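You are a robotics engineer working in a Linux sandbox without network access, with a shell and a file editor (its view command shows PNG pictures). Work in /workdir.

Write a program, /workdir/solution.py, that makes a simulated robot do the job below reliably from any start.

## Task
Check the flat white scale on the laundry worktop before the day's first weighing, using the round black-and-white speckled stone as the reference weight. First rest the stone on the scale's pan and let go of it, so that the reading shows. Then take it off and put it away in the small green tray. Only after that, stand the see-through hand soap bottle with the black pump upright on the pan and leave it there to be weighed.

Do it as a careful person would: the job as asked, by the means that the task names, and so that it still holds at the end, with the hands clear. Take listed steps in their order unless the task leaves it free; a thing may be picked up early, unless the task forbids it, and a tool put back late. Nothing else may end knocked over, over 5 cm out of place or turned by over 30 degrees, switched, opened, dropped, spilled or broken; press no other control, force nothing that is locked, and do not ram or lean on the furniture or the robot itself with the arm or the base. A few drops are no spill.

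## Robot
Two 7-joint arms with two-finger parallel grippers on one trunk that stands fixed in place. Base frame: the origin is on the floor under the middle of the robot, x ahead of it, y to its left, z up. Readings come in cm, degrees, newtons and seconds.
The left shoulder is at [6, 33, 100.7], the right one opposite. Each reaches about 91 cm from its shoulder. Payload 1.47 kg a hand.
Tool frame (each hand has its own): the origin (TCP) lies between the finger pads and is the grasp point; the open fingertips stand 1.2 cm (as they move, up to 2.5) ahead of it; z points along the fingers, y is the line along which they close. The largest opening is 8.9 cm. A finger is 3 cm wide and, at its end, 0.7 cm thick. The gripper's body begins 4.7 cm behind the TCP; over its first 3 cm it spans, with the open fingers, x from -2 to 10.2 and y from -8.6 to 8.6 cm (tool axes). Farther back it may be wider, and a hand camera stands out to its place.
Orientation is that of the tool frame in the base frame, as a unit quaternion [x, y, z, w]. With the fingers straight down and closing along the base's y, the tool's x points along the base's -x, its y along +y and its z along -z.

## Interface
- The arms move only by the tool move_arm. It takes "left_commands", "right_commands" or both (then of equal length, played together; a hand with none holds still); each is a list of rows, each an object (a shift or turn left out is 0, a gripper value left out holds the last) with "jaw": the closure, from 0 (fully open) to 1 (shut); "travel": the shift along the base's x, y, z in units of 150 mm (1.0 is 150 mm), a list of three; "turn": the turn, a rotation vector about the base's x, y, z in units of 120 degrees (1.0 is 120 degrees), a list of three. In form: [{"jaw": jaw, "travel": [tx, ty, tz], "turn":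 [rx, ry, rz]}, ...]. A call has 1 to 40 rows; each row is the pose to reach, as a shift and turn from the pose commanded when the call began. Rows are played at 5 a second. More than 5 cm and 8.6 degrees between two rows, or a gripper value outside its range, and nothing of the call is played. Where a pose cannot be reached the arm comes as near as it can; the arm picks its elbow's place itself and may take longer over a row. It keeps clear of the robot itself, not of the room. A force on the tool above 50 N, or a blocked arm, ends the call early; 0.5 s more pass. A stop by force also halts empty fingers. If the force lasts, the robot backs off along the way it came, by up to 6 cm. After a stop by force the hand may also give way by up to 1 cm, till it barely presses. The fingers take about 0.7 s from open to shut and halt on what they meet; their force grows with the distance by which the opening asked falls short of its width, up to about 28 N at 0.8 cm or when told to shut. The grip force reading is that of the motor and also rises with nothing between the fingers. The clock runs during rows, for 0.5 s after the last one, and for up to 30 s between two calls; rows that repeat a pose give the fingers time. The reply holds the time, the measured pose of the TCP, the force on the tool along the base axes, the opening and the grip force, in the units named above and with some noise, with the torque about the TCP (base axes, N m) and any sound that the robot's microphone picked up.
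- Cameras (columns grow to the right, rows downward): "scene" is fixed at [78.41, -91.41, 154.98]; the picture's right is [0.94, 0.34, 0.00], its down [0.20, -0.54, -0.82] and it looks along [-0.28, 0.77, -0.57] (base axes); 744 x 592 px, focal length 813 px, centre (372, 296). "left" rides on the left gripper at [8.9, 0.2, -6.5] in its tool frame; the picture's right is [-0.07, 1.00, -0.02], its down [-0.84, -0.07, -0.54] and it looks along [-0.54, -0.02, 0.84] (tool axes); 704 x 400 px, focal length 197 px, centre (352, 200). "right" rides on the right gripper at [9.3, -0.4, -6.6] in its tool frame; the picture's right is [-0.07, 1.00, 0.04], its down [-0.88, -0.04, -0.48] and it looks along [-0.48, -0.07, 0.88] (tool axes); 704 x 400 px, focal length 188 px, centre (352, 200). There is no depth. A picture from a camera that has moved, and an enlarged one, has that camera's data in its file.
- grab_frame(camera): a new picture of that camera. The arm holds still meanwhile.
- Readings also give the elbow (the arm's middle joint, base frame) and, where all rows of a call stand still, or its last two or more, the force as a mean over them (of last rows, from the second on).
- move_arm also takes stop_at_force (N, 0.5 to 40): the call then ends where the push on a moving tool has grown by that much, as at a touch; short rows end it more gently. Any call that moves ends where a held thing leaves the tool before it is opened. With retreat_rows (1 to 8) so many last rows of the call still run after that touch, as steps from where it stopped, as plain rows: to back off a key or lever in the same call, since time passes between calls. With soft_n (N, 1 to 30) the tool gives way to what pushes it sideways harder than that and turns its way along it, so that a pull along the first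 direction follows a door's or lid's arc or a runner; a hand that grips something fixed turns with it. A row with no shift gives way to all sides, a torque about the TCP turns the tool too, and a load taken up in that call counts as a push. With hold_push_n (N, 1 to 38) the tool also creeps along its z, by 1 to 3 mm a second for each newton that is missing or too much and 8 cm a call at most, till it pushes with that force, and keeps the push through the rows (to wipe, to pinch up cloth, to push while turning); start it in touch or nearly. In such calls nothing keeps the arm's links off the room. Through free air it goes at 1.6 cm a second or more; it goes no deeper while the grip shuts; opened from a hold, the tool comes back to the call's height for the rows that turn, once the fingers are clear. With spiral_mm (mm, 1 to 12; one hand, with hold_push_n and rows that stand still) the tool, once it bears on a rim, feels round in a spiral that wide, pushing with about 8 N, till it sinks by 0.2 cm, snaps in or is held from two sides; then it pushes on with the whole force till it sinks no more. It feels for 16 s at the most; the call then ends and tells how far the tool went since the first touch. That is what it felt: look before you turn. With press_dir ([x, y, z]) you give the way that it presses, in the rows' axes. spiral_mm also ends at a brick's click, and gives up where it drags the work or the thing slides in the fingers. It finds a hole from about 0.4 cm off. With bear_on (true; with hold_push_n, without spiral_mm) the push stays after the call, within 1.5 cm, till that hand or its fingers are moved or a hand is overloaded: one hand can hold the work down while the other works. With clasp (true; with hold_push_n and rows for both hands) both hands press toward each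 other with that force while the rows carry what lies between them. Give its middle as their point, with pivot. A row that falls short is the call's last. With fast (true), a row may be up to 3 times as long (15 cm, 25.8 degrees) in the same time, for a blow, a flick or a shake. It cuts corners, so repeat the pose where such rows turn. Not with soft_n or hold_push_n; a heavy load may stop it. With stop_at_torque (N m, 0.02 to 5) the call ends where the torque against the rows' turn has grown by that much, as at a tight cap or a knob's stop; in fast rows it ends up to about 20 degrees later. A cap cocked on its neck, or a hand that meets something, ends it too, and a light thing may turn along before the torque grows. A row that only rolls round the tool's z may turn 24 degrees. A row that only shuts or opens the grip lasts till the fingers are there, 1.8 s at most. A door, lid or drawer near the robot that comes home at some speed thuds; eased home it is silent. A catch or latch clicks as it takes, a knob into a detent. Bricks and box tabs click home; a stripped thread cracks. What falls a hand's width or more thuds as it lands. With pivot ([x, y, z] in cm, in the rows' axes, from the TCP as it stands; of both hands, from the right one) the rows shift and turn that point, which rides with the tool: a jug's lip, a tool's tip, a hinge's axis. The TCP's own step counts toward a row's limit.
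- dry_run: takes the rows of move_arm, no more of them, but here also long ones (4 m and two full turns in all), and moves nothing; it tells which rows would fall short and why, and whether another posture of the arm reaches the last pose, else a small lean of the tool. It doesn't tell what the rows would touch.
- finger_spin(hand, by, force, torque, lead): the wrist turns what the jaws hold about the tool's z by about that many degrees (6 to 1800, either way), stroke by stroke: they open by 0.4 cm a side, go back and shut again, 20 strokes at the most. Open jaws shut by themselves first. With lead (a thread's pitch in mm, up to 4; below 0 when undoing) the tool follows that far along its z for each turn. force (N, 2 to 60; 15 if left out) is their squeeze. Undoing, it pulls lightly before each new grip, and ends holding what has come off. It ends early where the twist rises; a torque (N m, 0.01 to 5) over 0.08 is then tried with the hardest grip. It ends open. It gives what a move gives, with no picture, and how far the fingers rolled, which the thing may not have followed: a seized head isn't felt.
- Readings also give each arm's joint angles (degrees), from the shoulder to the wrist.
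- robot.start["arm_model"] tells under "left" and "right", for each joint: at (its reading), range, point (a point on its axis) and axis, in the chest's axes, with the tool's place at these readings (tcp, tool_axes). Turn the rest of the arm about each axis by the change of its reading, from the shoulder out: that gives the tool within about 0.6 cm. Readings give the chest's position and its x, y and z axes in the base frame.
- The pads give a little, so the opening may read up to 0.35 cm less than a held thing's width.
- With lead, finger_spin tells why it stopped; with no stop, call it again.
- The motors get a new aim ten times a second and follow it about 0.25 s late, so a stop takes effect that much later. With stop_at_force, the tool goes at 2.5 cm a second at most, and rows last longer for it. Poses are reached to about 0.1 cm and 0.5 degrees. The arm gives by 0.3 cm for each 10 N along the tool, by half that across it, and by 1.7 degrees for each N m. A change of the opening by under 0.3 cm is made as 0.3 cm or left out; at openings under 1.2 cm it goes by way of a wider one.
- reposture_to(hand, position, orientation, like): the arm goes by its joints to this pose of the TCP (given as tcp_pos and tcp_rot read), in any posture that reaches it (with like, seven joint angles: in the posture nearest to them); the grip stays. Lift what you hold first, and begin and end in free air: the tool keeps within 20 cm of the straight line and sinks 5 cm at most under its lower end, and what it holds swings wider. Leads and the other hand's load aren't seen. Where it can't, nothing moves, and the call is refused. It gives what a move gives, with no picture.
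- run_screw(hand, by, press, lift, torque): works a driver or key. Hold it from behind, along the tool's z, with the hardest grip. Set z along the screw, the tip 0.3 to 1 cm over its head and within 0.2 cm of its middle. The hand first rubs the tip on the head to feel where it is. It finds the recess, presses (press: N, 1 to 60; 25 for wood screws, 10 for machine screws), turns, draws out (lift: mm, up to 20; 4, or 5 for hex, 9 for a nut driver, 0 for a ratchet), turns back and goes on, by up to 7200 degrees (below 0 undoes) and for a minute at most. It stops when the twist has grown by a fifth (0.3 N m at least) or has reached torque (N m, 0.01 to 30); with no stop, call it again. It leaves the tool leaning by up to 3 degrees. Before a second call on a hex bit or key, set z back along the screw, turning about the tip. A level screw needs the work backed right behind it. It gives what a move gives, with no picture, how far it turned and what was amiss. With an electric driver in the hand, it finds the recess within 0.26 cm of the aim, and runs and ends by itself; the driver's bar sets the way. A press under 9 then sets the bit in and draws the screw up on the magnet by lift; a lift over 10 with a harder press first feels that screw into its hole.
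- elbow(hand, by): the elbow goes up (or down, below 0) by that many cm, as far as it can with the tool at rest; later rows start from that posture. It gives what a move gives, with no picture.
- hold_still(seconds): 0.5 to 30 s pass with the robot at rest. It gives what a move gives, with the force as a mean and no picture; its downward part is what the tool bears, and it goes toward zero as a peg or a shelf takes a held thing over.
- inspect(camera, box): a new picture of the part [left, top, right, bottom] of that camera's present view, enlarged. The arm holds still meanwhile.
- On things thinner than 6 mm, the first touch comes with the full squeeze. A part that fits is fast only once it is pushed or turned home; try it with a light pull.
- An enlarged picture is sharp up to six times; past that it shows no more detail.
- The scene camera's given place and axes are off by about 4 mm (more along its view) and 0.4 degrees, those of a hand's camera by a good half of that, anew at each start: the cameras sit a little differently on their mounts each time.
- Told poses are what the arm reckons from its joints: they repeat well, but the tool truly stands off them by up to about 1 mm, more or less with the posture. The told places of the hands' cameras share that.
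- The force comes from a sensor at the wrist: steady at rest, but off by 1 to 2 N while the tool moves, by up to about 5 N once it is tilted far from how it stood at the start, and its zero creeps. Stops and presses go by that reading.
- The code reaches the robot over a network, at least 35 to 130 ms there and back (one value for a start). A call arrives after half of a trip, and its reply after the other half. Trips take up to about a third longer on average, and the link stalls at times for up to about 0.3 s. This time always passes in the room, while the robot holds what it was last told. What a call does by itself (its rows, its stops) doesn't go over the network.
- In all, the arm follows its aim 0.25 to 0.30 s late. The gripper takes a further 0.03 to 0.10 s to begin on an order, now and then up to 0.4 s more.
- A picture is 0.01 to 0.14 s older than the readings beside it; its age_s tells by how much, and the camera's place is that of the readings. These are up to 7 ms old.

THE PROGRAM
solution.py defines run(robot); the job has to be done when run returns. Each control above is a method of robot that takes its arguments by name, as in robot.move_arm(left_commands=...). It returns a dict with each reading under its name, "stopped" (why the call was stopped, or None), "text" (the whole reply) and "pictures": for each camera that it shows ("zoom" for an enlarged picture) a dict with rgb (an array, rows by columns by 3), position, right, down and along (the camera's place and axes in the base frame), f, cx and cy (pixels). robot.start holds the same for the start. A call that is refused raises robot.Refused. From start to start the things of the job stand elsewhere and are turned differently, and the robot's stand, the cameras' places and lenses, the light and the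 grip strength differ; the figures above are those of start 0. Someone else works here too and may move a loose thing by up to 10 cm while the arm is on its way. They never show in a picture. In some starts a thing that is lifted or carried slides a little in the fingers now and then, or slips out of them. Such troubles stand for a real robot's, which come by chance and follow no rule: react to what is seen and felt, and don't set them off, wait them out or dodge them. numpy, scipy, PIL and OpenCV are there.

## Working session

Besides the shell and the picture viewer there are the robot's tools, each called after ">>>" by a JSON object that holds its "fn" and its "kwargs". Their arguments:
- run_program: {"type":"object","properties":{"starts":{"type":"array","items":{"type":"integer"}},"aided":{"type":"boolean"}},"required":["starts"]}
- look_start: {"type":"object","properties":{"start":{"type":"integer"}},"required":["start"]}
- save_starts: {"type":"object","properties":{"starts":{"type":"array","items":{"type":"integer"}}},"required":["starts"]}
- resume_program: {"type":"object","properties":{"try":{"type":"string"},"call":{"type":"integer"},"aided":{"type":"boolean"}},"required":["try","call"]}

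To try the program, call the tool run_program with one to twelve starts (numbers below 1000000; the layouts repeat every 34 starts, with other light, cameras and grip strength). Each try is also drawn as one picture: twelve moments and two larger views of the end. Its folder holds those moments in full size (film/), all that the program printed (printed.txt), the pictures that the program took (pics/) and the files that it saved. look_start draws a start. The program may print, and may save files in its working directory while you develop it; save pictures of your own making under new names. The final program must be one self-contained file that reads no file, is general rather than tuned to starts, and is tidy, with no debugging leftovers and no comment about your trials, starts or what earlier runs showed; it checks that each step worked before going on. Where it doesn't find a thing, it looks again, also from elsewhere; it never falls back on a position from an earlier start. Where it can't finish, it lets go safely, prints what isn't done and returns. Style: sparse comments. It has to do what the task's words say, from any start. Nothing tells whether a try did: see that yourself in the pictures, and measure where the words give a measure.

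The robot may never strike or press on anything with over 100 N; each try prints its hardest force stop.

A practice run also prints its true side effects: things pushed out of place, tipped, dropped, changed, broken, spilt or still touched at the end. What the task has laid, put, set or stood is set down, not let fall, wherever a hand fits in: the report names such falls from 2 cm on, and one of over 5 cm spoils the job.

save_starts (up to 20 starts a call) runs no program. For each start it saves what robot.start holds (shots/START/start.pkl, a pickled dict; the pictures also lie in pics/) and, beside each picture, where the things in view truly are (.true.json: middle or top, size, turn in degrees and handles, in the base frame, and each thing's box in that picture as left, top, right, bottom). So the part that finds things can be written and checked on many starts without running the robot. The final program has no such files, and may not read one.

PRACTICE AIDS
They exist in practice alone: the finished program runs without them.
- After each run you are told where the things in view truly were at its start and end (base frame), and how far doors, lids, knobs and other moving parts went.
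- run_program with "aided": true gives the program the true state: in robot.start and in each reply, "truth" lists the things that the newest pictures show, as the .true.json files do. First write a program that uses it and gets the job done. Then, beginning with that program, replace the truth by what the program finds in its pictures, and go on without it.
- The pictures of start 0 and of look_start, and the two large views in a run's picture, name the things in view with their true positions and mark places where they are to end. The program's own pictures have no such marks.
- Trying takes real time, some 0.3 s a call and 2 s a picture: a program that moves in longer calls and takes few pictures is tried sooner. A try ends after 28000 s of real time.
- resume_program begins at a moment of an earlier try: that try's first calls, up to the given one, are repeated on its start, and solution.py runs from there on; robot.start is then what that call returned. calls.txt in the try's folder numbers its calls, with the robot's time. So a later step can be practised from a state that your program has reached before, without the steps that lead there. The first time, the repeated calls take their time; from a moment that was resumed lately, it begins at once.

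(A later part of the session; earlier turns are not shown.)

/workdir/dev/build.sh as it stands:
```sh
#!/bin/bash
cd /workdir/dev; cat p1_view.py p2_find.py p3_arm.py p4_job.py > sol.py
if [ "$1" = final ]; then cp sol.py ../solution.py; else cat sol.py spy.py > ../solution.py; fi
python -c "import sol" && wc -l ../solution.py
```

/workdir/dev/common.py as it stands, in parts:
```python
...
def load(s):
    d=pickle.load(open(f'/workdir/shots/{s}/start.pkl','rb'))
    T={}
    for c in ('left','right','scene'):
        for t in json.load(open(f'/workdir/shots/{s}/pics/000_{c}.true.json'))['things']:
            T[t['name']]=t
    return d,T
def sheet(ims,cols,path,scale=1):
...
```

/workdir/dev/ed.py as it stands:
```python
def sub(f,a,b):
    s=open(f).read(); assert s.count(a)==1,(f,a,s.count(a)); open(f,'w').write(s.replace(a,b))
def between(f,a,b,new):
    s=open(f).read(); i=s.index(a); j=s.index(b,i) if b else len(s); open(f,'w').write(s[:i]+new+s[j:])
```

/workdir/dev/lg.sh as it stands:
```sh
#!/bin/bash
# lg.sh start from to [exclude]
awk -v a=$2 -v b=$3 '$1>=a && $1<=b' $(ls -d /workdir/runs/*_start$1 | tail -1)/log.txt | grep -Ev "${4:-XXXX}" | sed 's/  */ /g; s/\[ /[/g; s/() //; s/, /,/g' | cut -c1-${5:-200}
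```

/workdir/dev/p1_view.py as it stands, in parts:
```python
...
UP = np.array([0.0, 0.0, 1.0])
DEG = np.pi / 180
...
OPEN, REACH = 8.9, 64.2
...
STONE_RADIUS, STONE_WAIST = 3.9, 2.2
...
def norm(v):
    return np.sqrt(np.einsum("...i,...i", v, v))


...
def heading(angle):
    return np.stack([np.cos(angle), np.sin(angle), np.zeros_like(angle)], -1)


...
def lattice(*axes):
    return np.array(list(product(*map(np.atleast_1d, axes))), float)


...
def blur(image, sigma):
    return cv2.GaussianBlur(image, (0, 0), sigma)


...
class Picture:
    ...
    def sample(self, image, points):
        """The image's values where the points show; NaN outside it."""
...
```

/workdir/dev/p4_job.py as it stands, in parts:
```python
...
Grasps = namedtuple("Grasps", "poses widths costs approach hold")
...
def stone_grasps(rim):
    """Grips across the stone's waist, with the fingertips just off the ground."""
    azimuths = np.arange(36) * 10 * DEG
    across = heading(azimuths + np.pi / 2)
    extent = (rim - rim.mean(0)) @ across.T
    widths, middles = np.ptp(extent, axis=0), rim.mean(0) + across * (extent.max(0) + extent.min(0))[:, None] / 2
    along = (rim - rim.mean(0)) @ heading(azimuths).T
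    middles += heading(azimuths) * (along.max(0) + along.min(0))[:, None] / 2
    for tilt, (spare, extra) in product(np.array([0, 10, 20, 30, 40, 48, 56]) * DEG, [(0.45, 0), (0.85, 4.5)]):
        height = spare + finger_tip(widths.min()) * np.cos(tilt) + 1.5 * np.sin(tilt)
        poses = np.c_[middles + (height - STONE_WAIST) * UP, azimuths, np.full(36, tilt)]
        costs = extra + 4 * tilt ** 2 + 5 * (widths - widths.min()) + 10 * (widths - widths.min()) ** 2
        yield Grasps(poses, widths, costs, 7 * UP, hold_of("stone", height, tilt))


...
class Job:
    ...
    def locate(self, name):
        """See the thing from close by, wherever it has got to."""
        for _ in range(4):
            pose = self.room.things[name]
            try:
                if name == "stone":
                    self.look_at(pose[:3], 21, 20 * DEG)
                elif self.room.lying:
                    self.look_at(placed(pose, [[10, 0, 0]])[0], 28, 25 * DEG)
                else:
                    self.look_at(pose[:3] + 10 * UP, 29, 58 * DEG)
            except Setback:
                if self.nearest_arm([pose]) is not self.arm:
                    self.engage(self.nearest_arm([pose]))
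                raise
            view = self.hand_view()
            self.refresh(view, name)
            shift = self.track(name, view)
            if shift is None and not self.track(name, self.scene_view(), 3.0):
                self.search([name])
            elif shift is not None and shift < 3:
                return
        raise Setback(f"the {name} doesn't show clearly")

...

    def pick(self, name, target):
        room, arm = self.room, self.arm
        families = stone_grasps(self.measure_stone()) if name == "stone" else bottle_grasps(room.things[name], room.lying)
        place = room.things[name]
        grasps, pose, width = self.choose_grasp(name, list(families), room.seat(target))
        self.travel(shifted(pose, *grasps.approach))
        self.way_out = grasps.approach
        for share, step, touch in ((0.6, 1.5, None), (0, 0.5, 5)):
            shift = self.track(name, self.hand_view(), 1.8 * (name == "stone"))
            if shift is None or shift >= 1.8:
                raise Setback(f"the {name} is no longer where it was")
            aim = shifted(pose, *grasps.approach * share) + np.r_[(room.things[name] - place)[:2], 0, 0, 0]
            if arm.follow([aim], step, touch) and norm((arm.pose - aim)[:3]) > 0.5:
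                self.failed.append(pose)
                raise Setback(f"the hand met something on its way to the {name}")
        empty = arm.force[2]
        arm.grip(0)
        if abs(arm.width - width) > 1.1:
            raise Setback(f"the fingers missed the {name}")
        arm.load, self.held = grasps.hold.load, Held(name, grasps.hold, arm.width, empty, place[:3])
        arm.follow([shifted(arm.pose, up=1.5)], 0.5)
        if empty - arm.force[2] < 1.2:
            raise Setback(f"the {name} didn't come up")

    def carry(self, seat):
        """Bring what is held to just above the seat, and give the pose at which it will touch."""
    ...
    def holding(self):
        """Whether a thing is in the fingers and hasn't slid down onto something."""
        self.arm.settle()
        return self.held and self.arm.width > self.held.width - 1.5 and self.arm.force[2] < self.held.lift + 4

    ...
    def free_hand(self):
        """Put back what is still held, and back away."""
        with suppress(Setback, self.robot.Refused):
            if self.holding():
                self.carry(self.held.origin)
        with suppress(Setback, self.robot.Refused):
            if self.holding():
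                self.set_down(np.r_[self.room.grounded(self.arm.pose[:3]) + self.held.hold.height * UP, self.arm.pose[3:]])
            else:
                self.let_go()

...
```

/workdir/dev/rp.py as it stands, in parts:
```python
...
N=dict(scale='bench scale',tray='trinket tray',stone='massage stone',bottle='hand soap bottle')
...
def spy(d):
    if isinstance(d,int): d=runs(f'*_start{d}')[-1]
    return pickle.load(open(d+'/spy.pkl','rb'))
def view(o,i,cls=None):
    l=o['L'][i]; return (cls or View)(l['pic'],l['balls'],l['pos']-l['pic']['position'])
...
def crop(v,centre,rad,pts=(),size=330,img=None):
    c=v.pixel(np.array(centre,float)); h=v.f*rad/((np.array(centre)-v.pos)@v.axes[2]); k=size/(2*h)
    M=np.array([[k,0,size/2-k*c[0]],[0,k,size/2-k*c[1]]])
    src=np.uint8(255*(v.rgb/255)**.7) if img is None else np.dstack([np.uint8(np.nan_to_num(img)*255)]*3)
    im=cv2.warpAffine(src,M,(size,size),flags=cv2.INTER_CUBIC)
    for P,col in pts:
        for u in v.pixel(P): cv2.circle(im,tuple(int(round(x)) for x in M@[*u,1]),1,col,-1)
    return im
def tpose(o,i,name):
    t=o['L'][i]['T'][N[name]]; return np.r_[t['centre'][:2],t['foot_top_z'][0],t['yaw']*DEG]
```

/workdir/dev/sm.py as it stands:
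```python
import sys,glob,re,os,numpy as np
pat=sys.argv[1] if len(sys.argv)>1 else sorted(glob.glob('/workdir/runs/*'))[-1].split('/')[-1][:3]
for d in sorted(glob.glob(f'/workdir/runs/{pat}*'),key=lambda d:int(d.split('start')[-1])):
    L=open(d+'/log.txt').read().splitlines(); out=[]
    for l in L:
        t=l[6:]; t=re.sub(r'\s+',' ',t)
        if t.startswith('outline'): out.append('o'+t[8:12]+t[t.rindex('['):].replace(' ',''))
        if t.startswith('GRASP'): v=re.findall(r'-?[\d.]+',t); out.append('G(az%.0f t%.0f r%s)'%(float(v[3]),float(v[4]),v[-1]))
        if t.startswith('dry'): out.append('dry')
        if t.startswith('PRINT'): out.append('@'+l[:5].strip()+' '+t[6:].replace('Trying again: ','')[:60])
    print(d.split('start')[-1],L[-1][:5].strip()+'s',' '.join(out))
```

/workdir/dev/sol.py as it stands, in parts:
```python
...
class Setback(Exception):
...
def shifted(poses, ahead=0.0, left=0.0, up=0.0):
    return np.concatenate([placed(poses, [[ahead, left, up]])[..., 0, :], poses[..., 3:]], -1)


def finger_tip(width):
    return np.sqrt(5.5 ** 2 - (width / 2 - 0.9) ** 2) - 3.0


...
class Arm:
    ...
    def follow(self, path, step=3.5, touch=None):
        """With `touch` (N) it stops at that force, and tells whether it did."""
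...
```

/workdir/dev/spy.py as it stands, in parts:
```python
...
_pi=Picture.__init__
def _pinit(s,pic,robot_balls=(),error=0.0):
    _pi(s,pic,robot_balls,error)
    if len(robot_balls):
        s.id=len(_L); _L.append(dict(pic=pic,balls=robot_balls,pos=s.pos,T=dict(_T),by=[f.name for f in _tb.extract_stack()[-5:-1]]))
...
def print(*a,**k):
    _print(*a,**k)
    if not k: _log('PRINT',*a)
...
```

>>> {"fn": "run_program", "kwargs": {"starts": [4,5,8,9,10,11], "aided": true}}

```text
start 4: the program crashed; ended at 37 s after 31 calls; force stops 0; side effects: none; picture: runs/015_start4/film.png
truly, at the start (base frame, cm): massage stone middle [48.6, -33.7, 93.1], turned 178.0 degrees; bench scale pan top [41.3, -53.8, 92.7], turned -139.0 degrees; trinket tray middle [62.6, -38.1, 91.7], turned -44.0 degrees; hand soap bottle middle [37.7, -74.2, 100.0], turned 132.0 degrees; bench scale tare button middle [30.3, -49.6, 92.8], slid to -0.0 (shut 0.0, open 0.2); bench scale middle [40.1, -52.5, 91.8], turned -139.0 degrees; hand soap pump middle [38.2, -73.3, 110.9], slid to -0.0 (shut 0.0, open 1.1); refill beaker middle [25.8, -68.9, 94.6], turned 17.0 degrees
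truly, at the end (base frame, cm): massage stone middle [48.6, -33.7, 93.1], turned 178.0 degrees; bench scale pan top [41.3, -53.8, 92.7], turned -139.0 degrees; trinket tray middle [62.6, -38.1, 91.7], turned -44.0 degrees; hand soap bottle middle [37.7, -74.2, 100.0], turned 132.0 degrees; bench scale middle [40.1, -52.5, 91.8], turned -139.0 degrees; bench scale tare button middle [30.3, -49.6, 92.8], slid to -0.0 (shut 0.0, open 0.2); linen guest cloth middle [72.9, -20.7, 90.9], its own corners [[73.8, -38.2, 90.9], [89.9, -20.6, 91.0], [72.2, -4.1, 90.9], [56.1, -21.7, 91.0]], 100% lying open; laundry unit third top drawer middle [61.7, -43.8, 75.7], slid to 0.0 (shut 0.0, open 39.0); check stamp middle [80.7, -42.0, 94.6], turned -120.0 degrees; ink pad middle [73.8, -55.8, 91.6], turned -3.0 degrees; refill beaker middle [25.8, -68.9, 94.6], turned 17.0 degrees; hand soap pump middle [38.2, -73.3, 110.9], slid to -0.0 (shut 0.0, open 1.1)
truly, parts that move: bench scale tare button slides from 0 (shut) to 2 (open) mm: -0 at the start, -0 to -0 on the way, -0 at the end; hand soap pump slides from 0 (shut) to 11 (open) mm: -0 at the start, -0 to -0 on the way, -0 at the end; shampoo canister tap turns from 0 (shut) to 90 (open) degrees: 0 at the start, 0 to 0 on the way, 0 at the end; shower gel canister tap turns from 0 (shut) to 90 (open) degrees: 0 at the start, 0 to 0 on the way, 0 at the end; laundry unit third top drawer slides from 0 (shut) to 390 (open) mm: 0 at the start, 0 to 0 on the way, 0 at the end
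Traceback (most recent call last):
  File "solution.py", line 1119, in run
    try: _run(_Spy(robot))
         ~~~~^^^^^^^^^^^^^
  File "solution.py", line 1055, in run
    job.transfer(*steps[0])
    ~~~~~~~~~~~~^^^^^^^^^^^
  File "solution.py", line 1042, in transfer
    self.pick(name, target)
    ~~~~~~~~~^^^^^^^^^^^^^^
  File "solution.py", line 935, in pick
    families = stone_grasps(self.measure_stone()) if name == "stone" else bottle_grasps(room.things[name], room.lying)
                            ~~~~~~~~~~~~~~~~~~^^
  File "solution.py", line 889, in measure_stone
    pictures.append(self.close_up(pose[:3], 8.5))
                    ~~~~~~~~~~~~~^^^^^^^^^^^^^^^
  File "solution.py", line 727, in close_up
    centre = np.clip(Picture(pic).pixel(at_start), half + 1, size - half - 1)
                     ~~~~~~~^^^^^
  File "solution.py", line 1087, in _pinit
    _pi(s,pic,robot_balls,error)
    ~~~^^^^^^^^^^^^^^^^^^^^^^^^^
  File "solution.py", line 102, in __init__
    offsets, radii = robot_balls[:, :3] - self.pos, robot_balls[:, 3] + 0.3
                     ~~~~~~~~~~~^^^^^^^
TypeError: tuple indices must be integers or slices, not tuple

start 5: the program crashed; ended at 36 s after 31 calls; force stops 0; side effects: none; picture: runs/015_start5/film.png
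truly, at the start (base frame, cm): massage stone middle [53.8, 15.2, 92.6], turned -28.0 degrees; bench scale pan top [70.0, -10.0, 92.1], turned -108.0 degrees; trinket tray middle [71.7, 11.6, 91.1], turned -176.0 degrees; hand soap bottle middle [55.9, -45.9, 99.5], turned -169.0 degrees; bench scale tare button middle [58.5, -12.1, 92.2], slid to -0.0 (shut 0.0, open 0.2); hand soap pump middle [55.5, -45.0, 110.4], slid to -0.0 (shut 0.0, open 1.1); bench scale middle [68.3, -9.4, 91.2], turned -108.0 degrees; refill beaker middle [61.9, -40.1, 94.1], turned 91.0 degrees
truly, at the end (base frame, cm): massage stone middle [53.8, 15.2, 92.6], turned -28.0 degrees; bench scale pan top [70.0, -10.0, 92.1], turned -108.0 degrees; trinket tray middle [71.7, 11.6, 91.1], turned -176.0 degrees; hand soap bottle middle [55.9, -45.9, 99.5], turned -169.0 degrees; bench scale tare button middle [58.5, -12.1, 92.2], slid to -0.0 (shut 0.0, open 0.2); bench scale middle [68.3, -9.4, 91.2], turned -108.0 degrees; linen guest cloth middle [64.1, 34.1, 90.4], its own corners [[76.6, 21.9, 90.4], [76.5, 45.7, 90.4], [52.3, 45.9, 90.4], [52.4, 22.0, 90.5]], 100% lying open; laundry unit third top drawer middle [71.5, 9.6, 75.2], slid to 0.0 (shut 0.0, open 39.0); ink pad middle [89.1, 8.5, 91.0], turned 91.0 degrees; press dial middle [56.8, 60.8, 93.8], turned to 0.0 degrees (shut 0.0, open 180.0); check stamp middle [90.8, 22.5, 94.1], turned -89.0 degrees
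truly, parts that move: bench scale tare button slides from 0 (shut) to 2 (open) mm: -0 at the start, -0 to -0 on the way, -0 at the end; hand soap pump slides from 0 (shut) to 11 (open) mm: -0 at the start, -0 to -0 on the way, -0 at the end; press dial turns from 0 (shut) to 180 (open) degrees: 0 at the start, 0 to 0 on the way, 0 at the end; shower gel canister tap turns from 0 (shut) to 90 (open) degrees: 0 at the start, 0 to 0 on the way, 0 at the end; shampoo canister tap turns from 0 (shut) to 90 (open) degrees: 0 at the start, 0 to 0 on the way, 0 at the end; laundry unit third top drawer slides from 0 (shut) to 390 (open) mm: 0 at the start, 0 to 0 on the way, 0 at the end
Traceback (most recent call last):
  File "solution.py", line 1119, in run
    try: _run(_Spy(robot))
         ~~~~^^^^^^^^^^^^^
  File "solution.py", line 1055, in run
    job.transfer(*steps[0])
    ~~~~~~~~~~~~^^^^^^^^^^^
  File "solution.py", line 1042, in transfer
    self.pick(name, target)
    ~~~~~~~~~^^^^^^^^^^^^^^
  File "solution.py", line 935, in pick
    families = stone_grasps(self.measure_stone()) if name == "stone" else bottle_grasps(room.things[name], room.lying)
                            ~~~~~~~~~~~~~~~~~~^^
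  File "solution.py", line 889, in measure_stone
    pictures.append(self.close_up(pose[:3], 8.5))
                    ~~~~~~~~~~~~~^^^^^^^^^^^^^^^
  File "solution.py", line 727, in close_up
    centre = np.clip(Picture(pic).pixel(at_start), half + 1, size - half - 1)
                     ~~~~~~~^^^^^
  File "solution.py", line 1087, in _pinit
    _pi(s,pic,robot_balls,error)
    ~~~^^^^^^^^^^^^^^^^^^^^^^^^^
  File "solution.py", line 102, in __init__
    offsets, radii = robot_balls[:, :3] - self.pos, robot_balls[:, 3] + 0.3
                     ~~~~~~~~~~~^^^^^^^
TypeError: tuple indices must be integers or slices, not tuple

start 8: the program crashed; ended at 46 s after 36 calls; force stops 0; side effects: none; picture: runs/015_start8/film.png
truly, at the start (base frame, cm): massage stone middle [44.6, -57.1, 92.7], turned 111.0 degrees; bench scale pan top [36.5, -72.7, 92.3], turned -122.0 degrees; trinket tray middle [54.6, -45.5, 91.3], turned -48.0 degrees; hand soap bottle middle [6.9, -90.9, 99.6], turned 115.0 degrees; bench scale tare button middle [24.8, -72.0, 92.4], slid to -0.0 (shut 0.0, open 0.2); bench scale middle [35.0, -71.8, 91.4], turned -122.0 degrees; refill beaker middle [12.6, -77.7, 94.2], turned 43.0 degrees; folded duster middle [37.5, -53.0, 72.6]
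truly, at the end (base frame, cm): massage stone middle [44.6, -57.1, 92.7], turned 111.0 degrees; bench scale pan top [36.5, -72.7, 92.3], turned -122.0 degrees; trinket tray middle [54.6, -45.5, 91.3], turned -48.0 degrees; hand soap bottle middle [6.9, -90.9, 99.6], turned 115.0 degrees; bench scale middle [35.0, -71.8, 91.4], turned -122.0 degrees; bench scale tare button middle [24.8, -72.0, 92.4], slid to -0.0 (shut 0.0, open 0.2); folded duster middle [37.5, -53.0, 72.6]; ink pad middle [63.0, -68.2, 91.2], turned 63.0 degrees; laundry unit third top drawer middle [52.7, -48.0, 75.3], slid to 4.79 (shut 0.0, open 39.0); folded duster middle [48.8, -42.5, 72.6]; refill beaker middle [12.6, -77.7, 94.2], turned 43.0 degrees; check stamp middle [73.6, -66.8, 94.2], turned -137.0 degrees; linen guest cloth middle [69.1, -29.5, 90.5], its own corners [[68.4, -47.0, 90.5], [86.1, -31.0, 90.6], [70.0, -13.0, 90.5], [52.3, -29.0, 90.6]], 100% lying open; folded duster middle [60.0, -31.8, 72.6]; shampoo canister tap middle [26.0, -93.9, 111.9], turned to 0.0 degrees (shut 0.0, open 90.0)
truly, parts that move: bench scale tare button slides from 0 (shut) to 2 (open) mm: -0 at the start, -0 to -0 on the way, -0 at the end; hand soap pump slides from 0 (shut) to 11 (open) mm: -0 at the start, -0 to -0 on the way, -0 at the end; shampoo canister tap turns from 0 (shut) to 90 (open) degrees: 0 at the start, 0 to 0 on the way, 0 at the end; shower gel canister tap turns from 0 (shut) to 90 (open) degrees: 0 at the start, 0 to 0 on the way, 0 at the end; laundry unit third top drawer slides from 0 (shut) to 390 (open) mm: 47.9 at the start, 47.9 to 47.9 on the way, 47.9 at the end
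Traceback (most recent call last):
  File "solution.py", line 1119, in run
    try: _run(_Spy(robot))
         ~~~~^^^^^^^^^^^^^
  File "solution.py", line 1055, in run
    job.transfer(*steps[0])
    ~~~~~~~~~~~~^^^^^^^^^^^
  File "solution.py", line 1042, in transfer
    self.pick(name, target)
    ~~~~~~~~~^^^^^^^^^^^^^^
  File "solution.py", line 935, in pick
    families = stone_grasps(self.measure_stone()) if name == "stone" else bottle_grasps(room.things[name], room.lying)
                            ~~~~~~~~~~~~~~~~~~^^
  File "solution.py", line 889, in measure_stone
    pictures.append(self.close_up(pose[:3], 8.5))
                    ~~~~~~~~~~~~~^^^^^^^^^^^^^^^
  File "solution.py", line 727, in close_up
    centre = np.clip(Picture(pic).pixel(at_start), half + 1, size - half - 1)
                     ~~~~~~~^^^^^
  File "solution.py", line 1087, in _pinit
    _pi(s,pic,robot_balls,error)
    ~~~^^^^^^^^^^^^^^^^^^^^^^^^^
  File "solution.py", line 102, in __init__
    offsets, radii = robot_balls[:, :3] - self.pos, robot_balls[:, 3] + 0.3
                     ~~~~~~~~~~~^^^^^^^
TypeError: tuple indices must be integers or slices, not tuple

start 9: the program crashed; ended at 36 s after 31 calls; force stops 0; side effects: none; picture: runs/015_start9/film.png
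truly, at the start (base frame, cm): massage stone middle [56.9, -25.2, 91.4], turned 148.0 degrees; bench scale pan top [74.7, -47.8, 90.9], turned -90.0 degrees; trinket tray middle [71.0, -27.3, 89.9], turned 77.0 degrees; hand soap bottle middle [54.0, -81.8, 98.3], turned 3.0 degrees; bench scale tare button middle [64.3, -53.3, 91.0], slid to -0.0 (shut 0.0, open 0.2); refill beaker middle [60.7, -69.1, 92.9], turned 121.0 degrees; hand soap pump middle [54.3, -82.7, 109.2], slid to -0.0 (shut 0.0, open 1.1)
truly, at the end (base frame, cm): massage stone middle [56.9, -25.2, 91.4], turned 148.0 degrees; bench scale pan top [74.7, -47.8, 90.9], turned -90.0 degrees; trinket tray middle [71.0, -27.3, 89.9], turned 77.0 degrees; hand soap bottle middle [54.0, -81.8, 98.3], turned 3.0 degrees; bench scale tare button middle [64.3, -53.3, 91.0], slid to -0.0 (shut 0.0, open 0.2); bench scale middle [72.9, -47.8, 90.0], turned -90.0 degrees; laundry unit third top drawer middle [75.2, -18.1, 74.0], slid to 0.0 (shut 0.0, open 39.0); linen guest cloth middle [69.2, 6.8, 89.2], its own corners [[81.0, -6.2, 89.2], [82.3, 17.6, 89.2], [58.2, 19.3, 89.2], [56.8, -4.6, 89.3]], 100% lying open; ink pad middle [92.6, -36.2, 89.8], turned 134.0 degrees
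truly, parts that move: bench scale tare button slides from 0 (shut) to 2 (open) mm: -0 at the start, -0 to -0 on the way, -0 at the end; hand soap pump slides from 0 (shut) to 11 (open) mm: -0 at the start, -0 to -0 on the way, -0 at the end; shampoo canister tap turns from 0 (shut) to 90 (open) degrees: 0 at the start, 0 to 0 on the way, 0 at the end; shower gel canister tap turns from 0 (shut) to 90 (open) degrees: 0 at the start, 0 to 0 on the way, 0 at the end; laundry unit third top drawer slides from 0 (shut) to 390 (open) mm: 0 at the start, 0 to 0 on the way, 0 at the end
Traceback (most recent call last):
  File "solution.py", line 1119, in run
    try: _run(_Spy(robot))
         ~~~~^^^^^^^^^^^^^
  File "solution.py", line 1055, in run
    job.transfer(*steps[0])
    ~~~~~~~~~~~~^^^^^^^^^^^
  File "solution.py", line 1042, in transfer
    self.pick(name, target)
    ~~~~~~~~~^^^^^^^^^^^^^^
  File "solution.py", line 935, in pick
    families = stone_grasps(self.measure_stone()) if name == "stone" else bottle_grasps(room.things[name], room.lying)
                            ~~~~~~~~~~~~~~~~~~^^
  File "solution.py", line 889, in measure_stone
    pictures.append(self.close_up(pose[:3], 8.5))
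                    ~~~~~~~~~~~~~^^^^^^^^^^^^^^^
  File "solution.py", line 727, in close_up
    centre = np.clip(Picture(pic).pixel(at_start), half + 1, size - half - 1)
                     ~~~~~~~^^^^^
  File "solution.py", line 1087, in _pinit
    _pi(s,pic,robot_balls,error)
    ~~~^^^^^^^^^^^^^^^^^^^^^^^^^
  File "solution.py", line 102, in __init__
    offsets, radii = robot_balls[:, :3] - self.pos, robot_balls[:, 3] + 0.3
                     ~~~~~~~~~~~^^^^^^^
TypeError: tuple indices must be integers or slices, not tuple

start 10: the program crashed; ended at 36 s after 31 calls; force stops 0; side effects: none; picture: runs/015_start10/film.png
truly, at the start (base frame, cm): massage stone middle [67.6, -10.2, 93.1], turned -69.0 degrees; bench scale pan top [81.7, -25.7, 92.7], turned -102.0 degrees; trinket tray middle [81.4, -5.6, 91.7], turned 67.0 degrees; hand soap bottle middle [93.3, -49.2, 100.1], turned 13.0 degrees
truly, at the end (base frame, cm): massage stone middle [67.6, -10.2, 93.1], turned -69.0 degrees; bench scale pan top [81.7, -25.7, 92.7], turned -102.0 degrees; trinket tray middle [81.4, -5.6, 91.7], turned 67.0 degrees; hand soap bottle middle [93.3, -49.2, 100.1], turned 13.0 degrees; bench scale tare button middle [70.4, -28.8, 92.8], slid to -0.0 (shut 0.0, open 0.2); bench scale middle [79.9, -25.3, 91.8], turned -102.0 degrees; folded duster middle [72.4, -5.7, 73.1]; laundry unit third top drawer middle [79.1, -6.0, 75.8], slid to 6.3 (shut 0.0, open 39.0); folded duster middle [73.8, -21.1, 73.1]; linen guest cloth middle [76.0, 18.5, 91.0], its own corners [[89.5, 7.2, 91.0], [87.5, 31.0, 91.0], [63.4, 29.3, 91.0], [65.4, 5.4, 91.0]], 100% lying open; folded duster middle [70.7, 9.7, 73.1]; ink pad middle [98.6, -5.5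, 91.6], turned 96.0 degrees; check stamp middle [99.2, 8.6, 94.7], turned -84.0 degrees
truly, parts that move: bench scale tare button slides from 0 (shut) to 2 (open) mm: -0 at the start, -0 to -0 on the way, -0 at the end; hand soap pump slides from 0 (shut) to 11 (open) mm: -0 at the start, -0 to -0 on the way, -0 at the end; shampoo canister tap turns from 0 (shut) to 90 (open) degrees: 0 at the start, 0 to 0 on the way, 0 at the end; shower gel canister tap turns from 0 (shut) to 90 (open) degrees: 0 at the start, 0 to 0 on the way, 0 at the end; laundry unit third top drawer slides from 0 (shut) to 390 (open) mm: 63 at the start, 63 to 63 on the way, 63 at the end
Traceback (most recent call last):
  File "solution.py", line 1119, in run
    try: _run(_Spy(robot))
         ~~~~^^^^^^^^^^^^^
  File "solution.py", line 1055, in run
    job.transfer(*steps[0])
    ~~~~~~~~~~~~^^^^^^^^^^^
  File "solution.py", line 1042, in transfer
    self.pick(name, target)
    ~~~~~~~~~^^^^^^^^^^^^^^
  File "solution.py", line 935, in pick
    families = stone_grasps(self.measure_stone()) if name == "stone" else bottle_grasps(room.things[name], room.lying)
                            ~~~~~~~~~~~~~~~~~~^^
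  File "solution.py", line 889, in measure_stone
    pictures.append(self.close_up(pose[:3], 8.5))
                    ~~~~~~~~~~~~~^^^^^^^^^^^^^^^
  File "solution.py", line 727, in close_up
    centre = np.clip(Picture(pic).pixel(at_start), half + 1, size - half - 1)
                     ~~~~~~~^^^^^
  File "solution.py", line 1087, in _pinit
    _pi(s,pic,robot_balls,error)
    ~~~^^^^^^^^^^^^^^^^^^^^^^^^^
  File "solution.py", line 102, in __init__
    offsets, radii = robot_balls[:, :3] - self.pos, robot_balls[:, 3] + 0.3
                     ~~~~~~~~~~~^^^^^^^
TypeError: tuple indices must be integers or slices, not tuple

start 11: the program crashed; ended at 38 s after 31 calls; force stops 0; side effects: none; picture: runs/015_start11/film.png
truly, at the start (base frame, cm): massage stone middle [57.8, -58.9, 93.0], turned -165.0 degrees; bench scale pan top [36.5, -68.4, 92.6], turned -134.0 degrees; trinket tray middle [58.6, -41.2, 91.6], turned 140.0 degrees; hand soap bottle middle [25.6, -85.7, 99.9], turned -142.0 degrees; bench scale middle [35.2, -67.1, 91.7], turned -134.0 degrees; bench scale tare button middle [25.2, -65.1, 92.7], slid to -0.0 (shut 0.0, open 0.2); hand soap pump middle [24.7, -85.1, 110.8], slid to -0.0 (shut 0.0, open 1.1); shampoo canister tap middle [28.9, -89.2, 112.2], turned to 0.0 degrees (shut 0.0, open 90.0); ink pad middle [63.5, -69.7, 91.5], turned 46.0 degrees; folded duster middle [39.5, -48.6, 72.9]
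truly, at the end (base frame, cm): massage stone middle [57.8, -58.9, 93.0], turned -165.0 degrees; bench scale pan top [36.5, -68.4, 92.6], turned -134.0 degrees; trinket tray middle [58.6, -41.2, 91.6], turned 140.0 degrees; hand soap bottle middle [25.6, -85.7, 99.9], turned -142.0 degrees; ink pad middle [63.5, -69.7, 91.5], turned 46.0 degrees; bench scale middle [35.2, -67.1, 91.7], turned -134.0 degrees; check stamp middle [74.7, -61.1, 94.5], turned -134.0 degrees; bench scale tare button middle [25.2, -65.1, 92.7], slid to -0.0 (shut 0.0, open 0.2); laundry unit third top drawer middle [54.5, -43.0, 75.6], slid to 3.82 (shut 0.0, open 39.0); folded duster middle [39.5, -48.6, 72.9]; folded duster middle [50.3, -37.7, 72.9]; linen guest cloth middle [69.5, -23.2, 90.8], its own corners [[69.5, -40.8, 90.8], [86.5, -24.0, 90.9], [69.7, -6.6, 90.8], [52.7, -23.4, 90.9]], 100% lying open; hand soap pump middle [24.7, -85.1, 110.8], slid to -0.0 (shut 0.0, open 1.1); refill beaker middle [14.9, -73.6, 94.5], turned 46.0 degrees; shampoo canister tap middle [28.9, -89.2, 112.2], turned to 0.0 degrees (shut 0.0, open 90.0); folded duster middle [61.1, -26.5, 72.9]
truly, parts that move: bench scale tare button slides from 0 (shut) to 2 (open) mm: -0 at the start, -0 to -0 on the way, -0 at the end; hand soap pump slides from 0 (shut) to 11 (open) mm: -0 at the start, -0 to -0 on the way, -0 at the end; shampoo canister tap turns from 0 (shut) to 90 (open) degrees: 0 at the start, 0 to 0 on the way, 0 at the end; shower gel canister tap turns from 0 (shut) to 90 (open) degrees: 0 at the start, 0 to 0 on the way, 0 at the end; laundry unit third top drawer slides from 0 (shut) to 390 (open) mm: 38.2 at the start, 38.2 to 38.2 on the way, 38.2 at the end
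Traceback (most recent call last):
  File "solution.py", line 1119, in run
    try: _run(_Spy(robot))
         ~~~~^^^^^^^^^^^^^
  File "solution.py", line 1055, in run
    job.transfer(*steps[0])
    ~~~~~~~~~~~~^^^^^^^^^^^
  File "solution.py", line 1042, in transfer
    self.pick(name, target)
    ~~~~~~~~~^^^^^^^^^^^^^^
  File "solution.py", line 935, in pick
    families = stone_grasps(self.measure_stone()) if name == "stone" else bottle_grasps(room.things[name], room.lying)
                            ~~~~~~~~~~~~~~~~~~^^
  File "solution.py", line 889, in measure_stone
    pictures.append(self.close_up(pose[:3], 8.5))
                    ~~~~~~~~~~~~~^^^^^^^^^^^^^^^
  File "solution.py", line 727, in close_up
    centre = np.clip(Picture(pic).pixel(at_start), half + 1, size - half - 1)
                     ~~~~~~~^^^^^
  File "solution.py", line 1087, in _pinit
    _pi(s,pic,robot_balls,error)
    ~~~^^^^^^^^^^^^^^^^^^^^^^^^^
  File "solution.py", line 102, in __init__
    offsets, radii = robot_balls[:, :3] - self.pos, robot_balls[:, 3] + 0.3
                     ~~~~~~~~~~~^^^^^^^
TypeError: tuple indices must be integers or slices, not tuple
```

```bash
cd /workdir/dev && sed -i 's/robot_balls=(),error/robot_balls=NO_BALLS,error/' spy.py && ./build.sh && python -m pyflakes sol.py 2>&1 | head
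```

```text
1122 ../solution.py
python3.13: No module named pyflakes
```

>>> {"fn": "run_program", "kwargs": {"starts": [4], "aided": true}}

```text
start 4: the program ran to its end; ended at 318 s after 286 calls; force stops 0; side effects: none; picture: runs/016_start4/film.png
truly, at the start (base frame, cm): massage stone middle [48.6, -33.7, 93.1], turned 178.0 degrees; bench scale pan top [41.3, -53.8, 92.7], turned -139.0 degrees; trinket tray middle [62.6, -38.1, 91.7], turned -44.0 degrees; hand soap bottle middle [37.7, -74.2, 100.0], turned 132.0 degrees; bench scale tare button middle [30.3, -49.6, 92.8], slid to -0.0 (shut 0.0, open 0.2); bench scale middle [40.1, -52.5, 91.8], turned -139.0 degrees; hand soap pump middle [38.2, -73.3, 110.9], slid to -0.0 (shut 0.0, open 1.1); refill beaker middle [25.8, -68.9, 94.6], turned 17.0 degrees
truly, at the end (base frame, cm): massage stone middle [63.0, -38.2, 93.5], turned -115.0 degrees; bench scale pan top [41.3, -53.8, 92.7], turned -139.0 degrees; trinket tray middle [62.9, -38.2, 91.7], turned -43.0 degrees; hand soap bottle middle [41.7, -53.6, 101.8], turned 133.0 degrees; hand soap pump middle [42.1, -52.8, 112.7], slid to -0.0 (shut 0.0, open 1.1); bench scale tare button middle [30.3, -49.6, 92.8], slid to -0.0 (shut 0.0, open 0.2); bench scale middle [40.1, -52.5, 91.8], turned -139.0 degrees; refill beaker middle [25.8, -68.9, 94.6], turned 17.0 degrees
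truly, parts that move: bench scale tare button slides from 0 (shut) to 2 (open) mm: -0 at the start, -0 to -0 on the way, -0 at the end; hand soap pump slides from 0 (shut) to 11 (open) mm: -0 at the start, -0 to -0 on the way, -0 at the end; shampoo canister tap turns from 0 (shut) to 90 (open) degrees: 0 at the start, 0 to 0 on the way, 0 at the end; shower gel canister tap turns from 0 (shut) to 90 (open) degrees: 0 at the start, 0 to 0 on the way, 0 at the end; laundry unit third top drawer slides from 0 (shut) to 390 (open) mm: 0 at the start, 0 to 0 on the way, 0 at the end; laundry unit third third drawer slides from 0 (shut) to 390 (open) mm: 40.7 at the start, 40.7 to 40.7 on the way, 40.7 at the end
Trying again: the stone didn't come up.
Trying again: the stone slipped from the fingers.
Trying again: the stone slipped from the fingers.
Done.
```

```bash
cd /workdir/dev && python sm.py
```

```text
4 317.3s o0.86[0.21,0.06,0.15] G(az-30 t10 r1.5) @51.5 the stone didn't come up. o0.80[0.33,-0.03,0.15] G(az-30 t10 r1.5) @88.8 the stone slipped from the fingers. o0.79[0.28,-0.09,0.15] G(az-30 t10 r1.5) @123.7 the stone slipped from the fingers. o0.65[0.52,-0.0,0.15] G(az-20 t0 r2.) o0.80[0.24,-0.1,0.15] G(az-30 t10 r1.6) G(az-90 t57 r0.4) @317.3 Done.
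```

```bash
cd /workdir/dev && ./lg.sh 4 42 170 'find|route' 170 | sed 's/ q \[[^]]*\]//'
```

```text
 43.6 move r 2 [48.9 -33.3 97.8] F [-0.3,0.0,-0.2] w 8.89 
 47.4 move r 9 [48.9 -33.4 93.7] F [-0.1,0.4,-0.2] w 8.89 
 49.6 TRUE massage stone [48.6,-33.6,93.1] 178.0 2 [90.8,95.5]
 49.6 move r 5 [48.9 -33.4 93.8] F [-2.5,-1.4,3.8] w 7.45 
 51.5 TRUE massage stone [48.4,-33.9,93.5] 176.0 13 [90.0,96.9]
 51.5 move r 4 [49. -33.4 95.1] F [-0.2,0.7,-1.2] w 6.75 
 51.5 PRINT Trying again: the stone didn't come up.
 54.7 TRUE massage stone [50.2,-34.2,93.1] 177.0 1 [90.8,95.4]
 54.7 move r 3 [48.7 -33.7 97.7] F [-0.5,0.4,-0.3] w 3.0 stopped in row 3 (right hand): the held thing left the tool; the commanded pose is now 
 60.0 TRUE massage stone [50.4,-34.0,93.1] 173.0 0 [90.9,95.3]
 60.0 move r 5 [48.8 -33.7 97.7] F [0.0,0.0,0.0] w 8.62 
 61.8 move r 6 [48.7 -33.7 104.7] F [0.1,0.2,-0.2] w 8.62 
 63.4 move r 5 [48.7 -33.7 104.7] F [0.0,0.4,-0.2] w 8.89 
 65.2 move r 3 [44.3 -29.1 102.7] F [-0.2,0.3,-0.5] w 8.89 
 67.9 move r 1 [42.5 -30.8 102.8] F [-0.3,0.4,-0.1] w 8.89 
 70.2 move r 2 [46.1 -27.4 102.9] F [0.2,0.4,0.0] w 8.89 
 71.3 outline 0.80 w 7.02 8.26 [50.7 -34. 93.3] [0.33,-0.03,0.15]
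 71.3 GRASP [50.7 -33.8 93.6 -30. 10. ] w 7.04 h 2.52 rate [1.5]
 73.6 move r 3 [50.7 -33.8 100.6] F [0.1,0.2,-0.1] w 8.89 
 76.0 move r 2 [50.7 -33.7 97.8] F [-0.3,0.1,0.1] w 8.89 
 79.7 move r 9 [50.7 -33.8 93.5] F [0.2,0.1,-0.1] w 8.89 
 81.8 TRUE massage stone [50.4,-34.0,93.2] 172.0 3 [90.7,95.7]
 81.8 move r 5 [50.7 -33.8 93.7] F [-1.7,-0.5,3.6] w 7.41 
 83.3 TRUE massage stone [50.4,-34.3,93.5] 174.0 13 [90.0,96.9]
 83.3 move r 4 [50.8 -33.8 95. ] F [-0.3,0.7,-1.9] w 6.79 
 87.7 TRUE massage stone [49.8,-34.8,93.1] 171.0 0 [90.9,95.3]
 87.7 move r 26 [49.2 -34.2 97.5] F [-1.8,-1.6,5.8] w 3.43 stopped in row 4 (right hand): the force on the tool changed by as much as was asked
 88.8 TRUE massage stone [50.0,-34.8,93.1] 171.0 0 [90.9,95.3]
 88.8 PRINT Trying again: the stone slipped from the fingers.
 94.1 move r 5 [49.3 -34.1 97.8] F [-0.1,0.1,-0.2] w 8.46 
 95.9 move r 6 [49.1 -34.1 104.1] F [0.3,0.1,-0.1] w 8.46 
 97.6 move r 5 [49.1 -34.1 104.1] F [0.1,0.1,-0.1] w 8.85 
 99.4 move r 3 [44.9 -29.4 102.9] F [-0.1,0.3,0.0] w 8.85 
102.1 move r 1 [43.2 -31.2 102.8] F [-0.1,0.4,0.1] w 8.85 
104.4 move r 2 [46.8 -27.8 103. ] F [0.0,0.3,0.0] w 8.85 
105.5 outline 0.79 w 7.01 8.34 [50.3 -34.9 93.2] [0.28,-0.09,0.15]
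105.5 GRASP [50.3 -34.6 93.6 -30. 10. ] w 7.03 h 2.53 rate [1.5]
107.8 move r 3 [50.3 -34.6 100.6] F [-0.2,0.3,0.3] w 8.85 
110.2 move r 2 [50.2 -34.6 97.7] F [-0.2,0.2,0.0] w 8.85 
113.9 move r 9 [50.2 -34.6 93.5] F [0.0,0.1,-0.1] w 8.85 
116.3 TRUE massage stone [50.0,-34.8,93.1] 171.0 2 [90.7,95.5]
116.3 move r 5 [50.3 -34.6 93.7] F [-2.7,-1.0,3.3] w 7.37 
117.8 TRUE massage stone [50.0,-35.2,93.5] 173.0 12 [90.2,96.8]
117.8 move r 4 [50.2 -34.5 95. ] F [-0.9,0.7,-2.1] w 6.75 
122.5 TRUE massage stone [49.5,-38.0,93.1] 170.0 0 [90.9,95.3]
122.5 TRUE trinket tray [62.9,-38.2,91.7] -43.0 0 [90.9,92.5]
122.5 move r 23 [48.2 -37.1 97.9] F [-1.5,1.5,6.8] w 0.0 stopped in row 5 (right hand): the held thing left the tool; the commanded pose is now
123.7 PRINT Trying again: the stone slipped from the fingers.
128.9 move r 5 [48.1 -37.1 97.9] F [-0.1,0.2,-0.1] w 8.46 
130.8 move r 6 [48.1 -37.1 104.5] F [-0.2,-0.1,-0.2] w 8.46 
132.4 move r 5 [48.1 -37.1 104.4] F [-0.3,0.0,-0.1] w 8.89 
134.2 move r 3 [44.3 -35.6 103.7] F [0.0,0.2,0.0] w 8.89 
137.0 move r 1 [43.4 -38. 103.8] F [0.0,0.3,-0.2] w 8.89 
139.2 move r 2 [45.2 -33.3 103.8] F [0.2,0.0,-0.5] w 8.89 
140.4 outline 0.65 w 6.96 9.10 [50. -38. 93.2] [0.52,-0.0,0.15]
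140.4 GRASP [50. -37.9 93.4 -20. 0. ] w 7.06 h 2.31 rate [2.]
142.6 move r 3 [49.9 -38. 100.3] F [0.2,-0.3,0.1] w 8.89 
145.0 move r 2 [49.9 -37.9 97.6] F [-0.2,0.3,-0.3] w 8.89 
148.7 move r 9 [50. -37.9 93.3] F [-0.2,0.0,-0.1] w 8.89 
150.6 TRUE massage stone [49.6,-37.8,93.1] 171.0 0 [90.9,95.3]
150.6 move r 5 [50. -37.9 93.4] F [0.0,0.8,0.1] w 7.57 
152.0 TRUE massage stone [49.5,-37.9,94.5] 171.0 0 [92.3,96.8]
152.0 move r 4 [50. -37.9 94.8] F [0.0,0.2,-3.3] w 7.57 
162.8 TRUE massage stone [41.4,-53.5,97.1] 171.0 1 [94.8,99.4]
162.8 move r 21 [41.8 -53.6 97.4] F [0.0,0.1,-3.4] w 7.57 
169.0 TRUE massage stone [41.4,-53.5,94.9] 171.0 0 [92.6,97.2]
169.0 move r 16 [41.8 -53.6 95.2] F [-0.3,0.3,-2.5] w 7.57 stopped in row 12 (right hand): the force on the tool changed by as much as was ask
```

```bash
cd /workdir/dev && cat > t_3d.py <<'E'
from rp import *
o=spy(int(sys.argv[1])); ims=[]
for f in [f for f in o['F'] if f[0]=='rim'][:1]:
    ids=[f[1][0],f[1][1],f[1][1]+1,f[1][1]+2]; V=[view(o,i,Picture) for i in ids]; t=tpose(o,ids[0],'stone'); t[2]=o['L'][ids[0]]['T'][N['stone']]['foot_top_z'][0]
    for v in V: ims.append(crop(v,t[:3]+2*UP,6.5,[(f[5][::4],(255,0,0))],340))
    ticks=np.arange(-6,6,0.04); g=(t[:3]+lattice(ticks,ticks,0)).reshape(300,300,3); Z=np.arange(-.3,5,.05); C=[]
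    for z in Z:
        a,b=[np.nan_to_num(v.sample(v.light,g+z*UP),nan=4) for v in V[:2]]; a,b=[blur(x,1)-blur(x,8) for x in(a,b)]
        C.append(blur(a*b,5)/np.sqrt(blur(a*a,5)*blur(b*b,5)+1e-9))
    H=Z[np.argmax(C,0)]; im=cv2.applyColorMap(np.uint8(np.floor(H.clip(0,4.99)*2)/10*255),cv2.COLORMAP_TURBO)[...,::-1]; ims.append(im)
    for az in (60,150): 
        r=np.arange(-4.6,4.7,.4); P=(r[:,None]*heading(np.array(az*DEG))[:2]+6)/.04; print(az,H[P[:,0].astype(int),P[:,1].astype(int)])
    print(r)
    i=[k for k,l in enumerate(o['L']) if 'survey' in l['by'] and l['pic']['f']<400][:4]
    k=min(i,key=lambda k:norm(o['L'][k]['pos']-t[:3])); ims.append(crop(view(o,0,Picture),t[:3]+2*UP,6.5,[],340))
sheet(ims,3,'a.png')
E
python t_3d.py 4
```

```text
60 [-0.1 -0.1  1.5  1.7  2.   3.   3.6  4.   4.2  4.3  4.3  4.4  4.3  4.3  4.4  4.4  4.4  4.3  4.2  3.9  3.4  2.5  2.2  0.2]
150 [1.4 2.3 3.2 3.7 4.2 4.3 4.3 4.4 4.3 4.3 4.4 4.3 4.4 4.4 4.3 4.4 4.3 4.3 4.2 4.1 3.7 3.5 0.2 0. ]
[-4.6 -4.2 -3.8 -3.4 -3.  -2.6 -2.2 -1.8 -1.4 -1.  -0.6 -0.2  0.2  0.6  1.   1.4  1.8  2.2  2.6  3.   3.4  3.8  4.2  4.6]
```

View /workdir/dev/a.png

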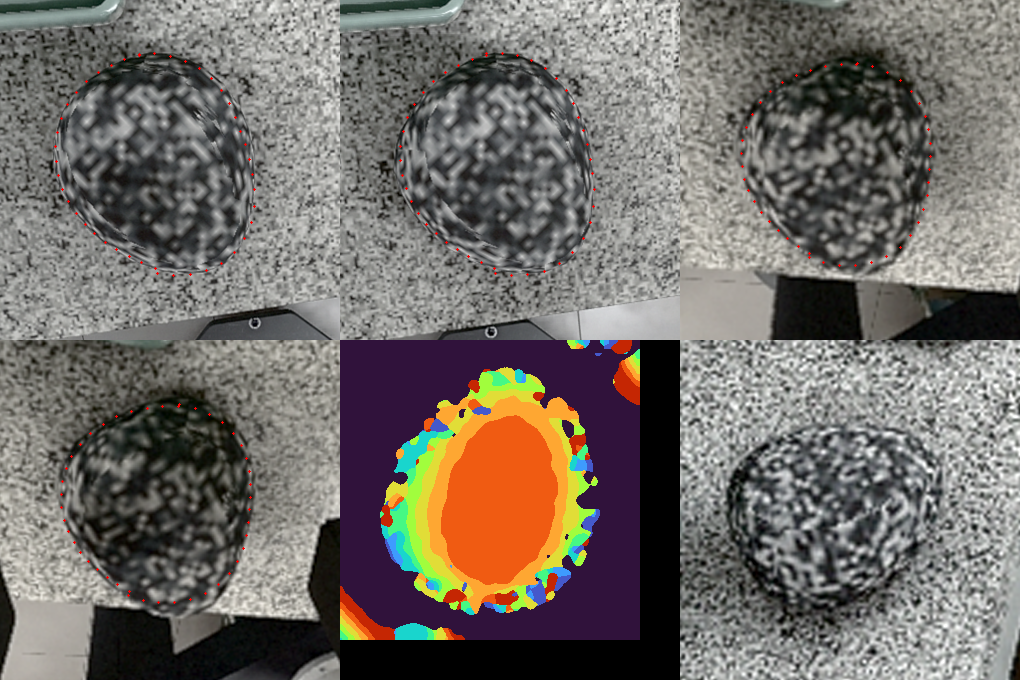

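```bash
cd /workdir/dev && python - <<'E'
from ed import *
f='p4_job.py'
between(f,'    for tilt, (spare, extra) in','        yield Grasps(poses, widths, costs, 7','''    for tilt in np.array([0, 10, 20, 30, 40, 48, 56]) * DEG:
        height = 0.15 + finger_tip(widths.min()) * np.cos(tilt) + 1.5 * np.sin(tilt)
        poses = np.c_[middles + (height - STONE_WAIST) * UP, azimuths, np.full(36, tilt)]
        costs = 3 * tilt + 2 * tilt ** 2 + 5 * (widths - widths.min()) + 10 * (widths - widths.min()) ** 2
''')
sub(f,'''        empty = arm.force[2]
''','''        if name == "stone":
            self.feel_ground(width + 0.3)
        empty = arm.force[2]
''')
sub(f,'''        if empty - arm.force[2] < 1.2:
            raise Setback(f"the {name} didn't come up")
''','''        if empty - arm.force[2] < 1.5 or arm.width < self.held.width - 0.4:
            raise Setback(f"the {name} isn't held firmly")
''')
sub(f,'''    def pick(self''','''    def feel_ground(self, width):
        """Touch down with the open fingers, then rise by as much as they lengthen in closing."""
        arm = self.arm
        arm.follow([shifted(arm.pose, up=-1.8)], 0.1, 2.5)
        arm.follow([shifted(arm.pose, up=0.15 + (finger_tip(width) - finger_tip(OPEN)) * np.cos(arm.pose[4]))])

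    def pick(self''')
sub(f,'''            if self.holding():
                self.carry(self.held.origin)''','''            if self.holding() and (self.room.lying or norm((self.arm.pose[:3] - self.held.origin)[:2]) > 2):
                self.carry(self.held.origin)''')
E
./build.sh; python - <<'E'
from common import *
import collections
print(collections.Counter((n,t['tilt']) for s in range(100) for n,t in load(s)[1].items() if n in('massage stone','hand soap bottle','trinket tray')))
E
```

```text
1130 ../solution.py
Counter({('massage stone', 0): 100, ('trinket tray', 0): 100, ('hand soap bottle', 0): 97, ('hand soap bottle', 1): 3})
```

>>> {"fn": "run_program", "kwargs": {"starts": [4], "aided": true}}

```text
start 4: the program ran to its end; ended at 395 s after 393 calls; force stops 0; side effects: soap bottle tipped; soap bottle was dropped, not set down; hand soap bottle was let fall 9 cm into its place; picture: runs/017_start4/film.png
truly, at the start (base frame, cm): massage stone middle [48.6, -33.7, 93.1], turned 178.0 degrees; bench scale pan top [41.3, -53.8, 92.7], turned -139.0 degrees; trinket tray middle [62.6, -38.1, 91.7], turned -44.0 degrees; hand soap bottle middle [37.7, -74.2, 100.0], turned 132.0 degrees; bench scale tare button middle [30.3, -49.6, 92.8], slid to -0.0 (shut 0.0, open 0.2); bench scale middle [40.1, -52.5, 91.8], turned -139.0 degrees; hand soap pump middle [38.2, -73.3, 110.9], slid to -0.0 (shut 0.0, open 1.1); refill beaker middle [25.8, -68.9, 94.6], turned 17.0 degrees
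truly, at the end (base frame, cm): massage stone middle [61.8, -39.3, 93.5], turned -112.0 degrees; bench scale pan top [41.3, -53.8, 92.7], turned -139.0 degrees; trinket tray middle [62.6, -38.1, 91.7], turned -44.0 degrees; hand soap bottle middle [38.0, -78.1, 93.7], turned 145.0 degrees; bench scale middle [40.1, -52.5, 91.8], turned -139.0 degrees; bench scale tare button middle [30.3, -49.6, 92.8], slid to -0.0 (shut 0.0, open 0.2); refill beaker middle [25.8, -68.9, 94.6], turned 17.0 degrees; shampoo canister tap middle [35.8, -88.7, 112.3], turned to 0.0 degrees (shut 0.0, open 90.0); hand soap pump middle [36.3, -88.9, 94.1], slid to -0.0 (shut 0.0, open 1.1); ink pad middle [73.8, -55.8, 91.6], turned -3.0 degrees
truly, parts that move: bench scale tare button slides from 0 (shut) to 2 (open) mm: -0 at the start, -0 to -0 on the way, -0 at the end; hand soap pump slides from 0 (shut) to 11 (open) mm: -0 at the start, -0 to -0 on the way, -0 at the end; shampoo canister tap turns from 0 (shut) to 90 (open) degrees: 0 at the start, 0 to 0 on the way, 0 at the end; shower gel canister tap turns from 0 (shut) to 90 (open) degrees: 0 at the start, 0 to 0 on the way, 0 at the end; laundry unit third top drawer slides from 0 (shut) to 390 (open) mm: 0 at the start, 0 to 0 on the way, 0 at the end; laundry unit third third drawer slides from 0 (shut) to 390 (open) mm: 40.7 at the start, 40.7 to 40.7 on the way, 40.7 at the end
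Trying again: the bottle slipped from the fingers.
Trying again: the bottle is no longer where it was.
Trying again: the bottle doesn't show clearly.
Trying again: the bottle doesn't show clearly.
Trying again: the bottle doesn't show clearly.
Trying again: the bottle doesn't show clearly.
Trying again: the bottle doesn't show clearly.
Trying again: the bottle doesn't show clearly.
Trying again: the bottle is no longer where it was.
Trying again: the bottle is no longer where it was.
Giving up: too many setbacks.
Not done: bottle to the scale
```

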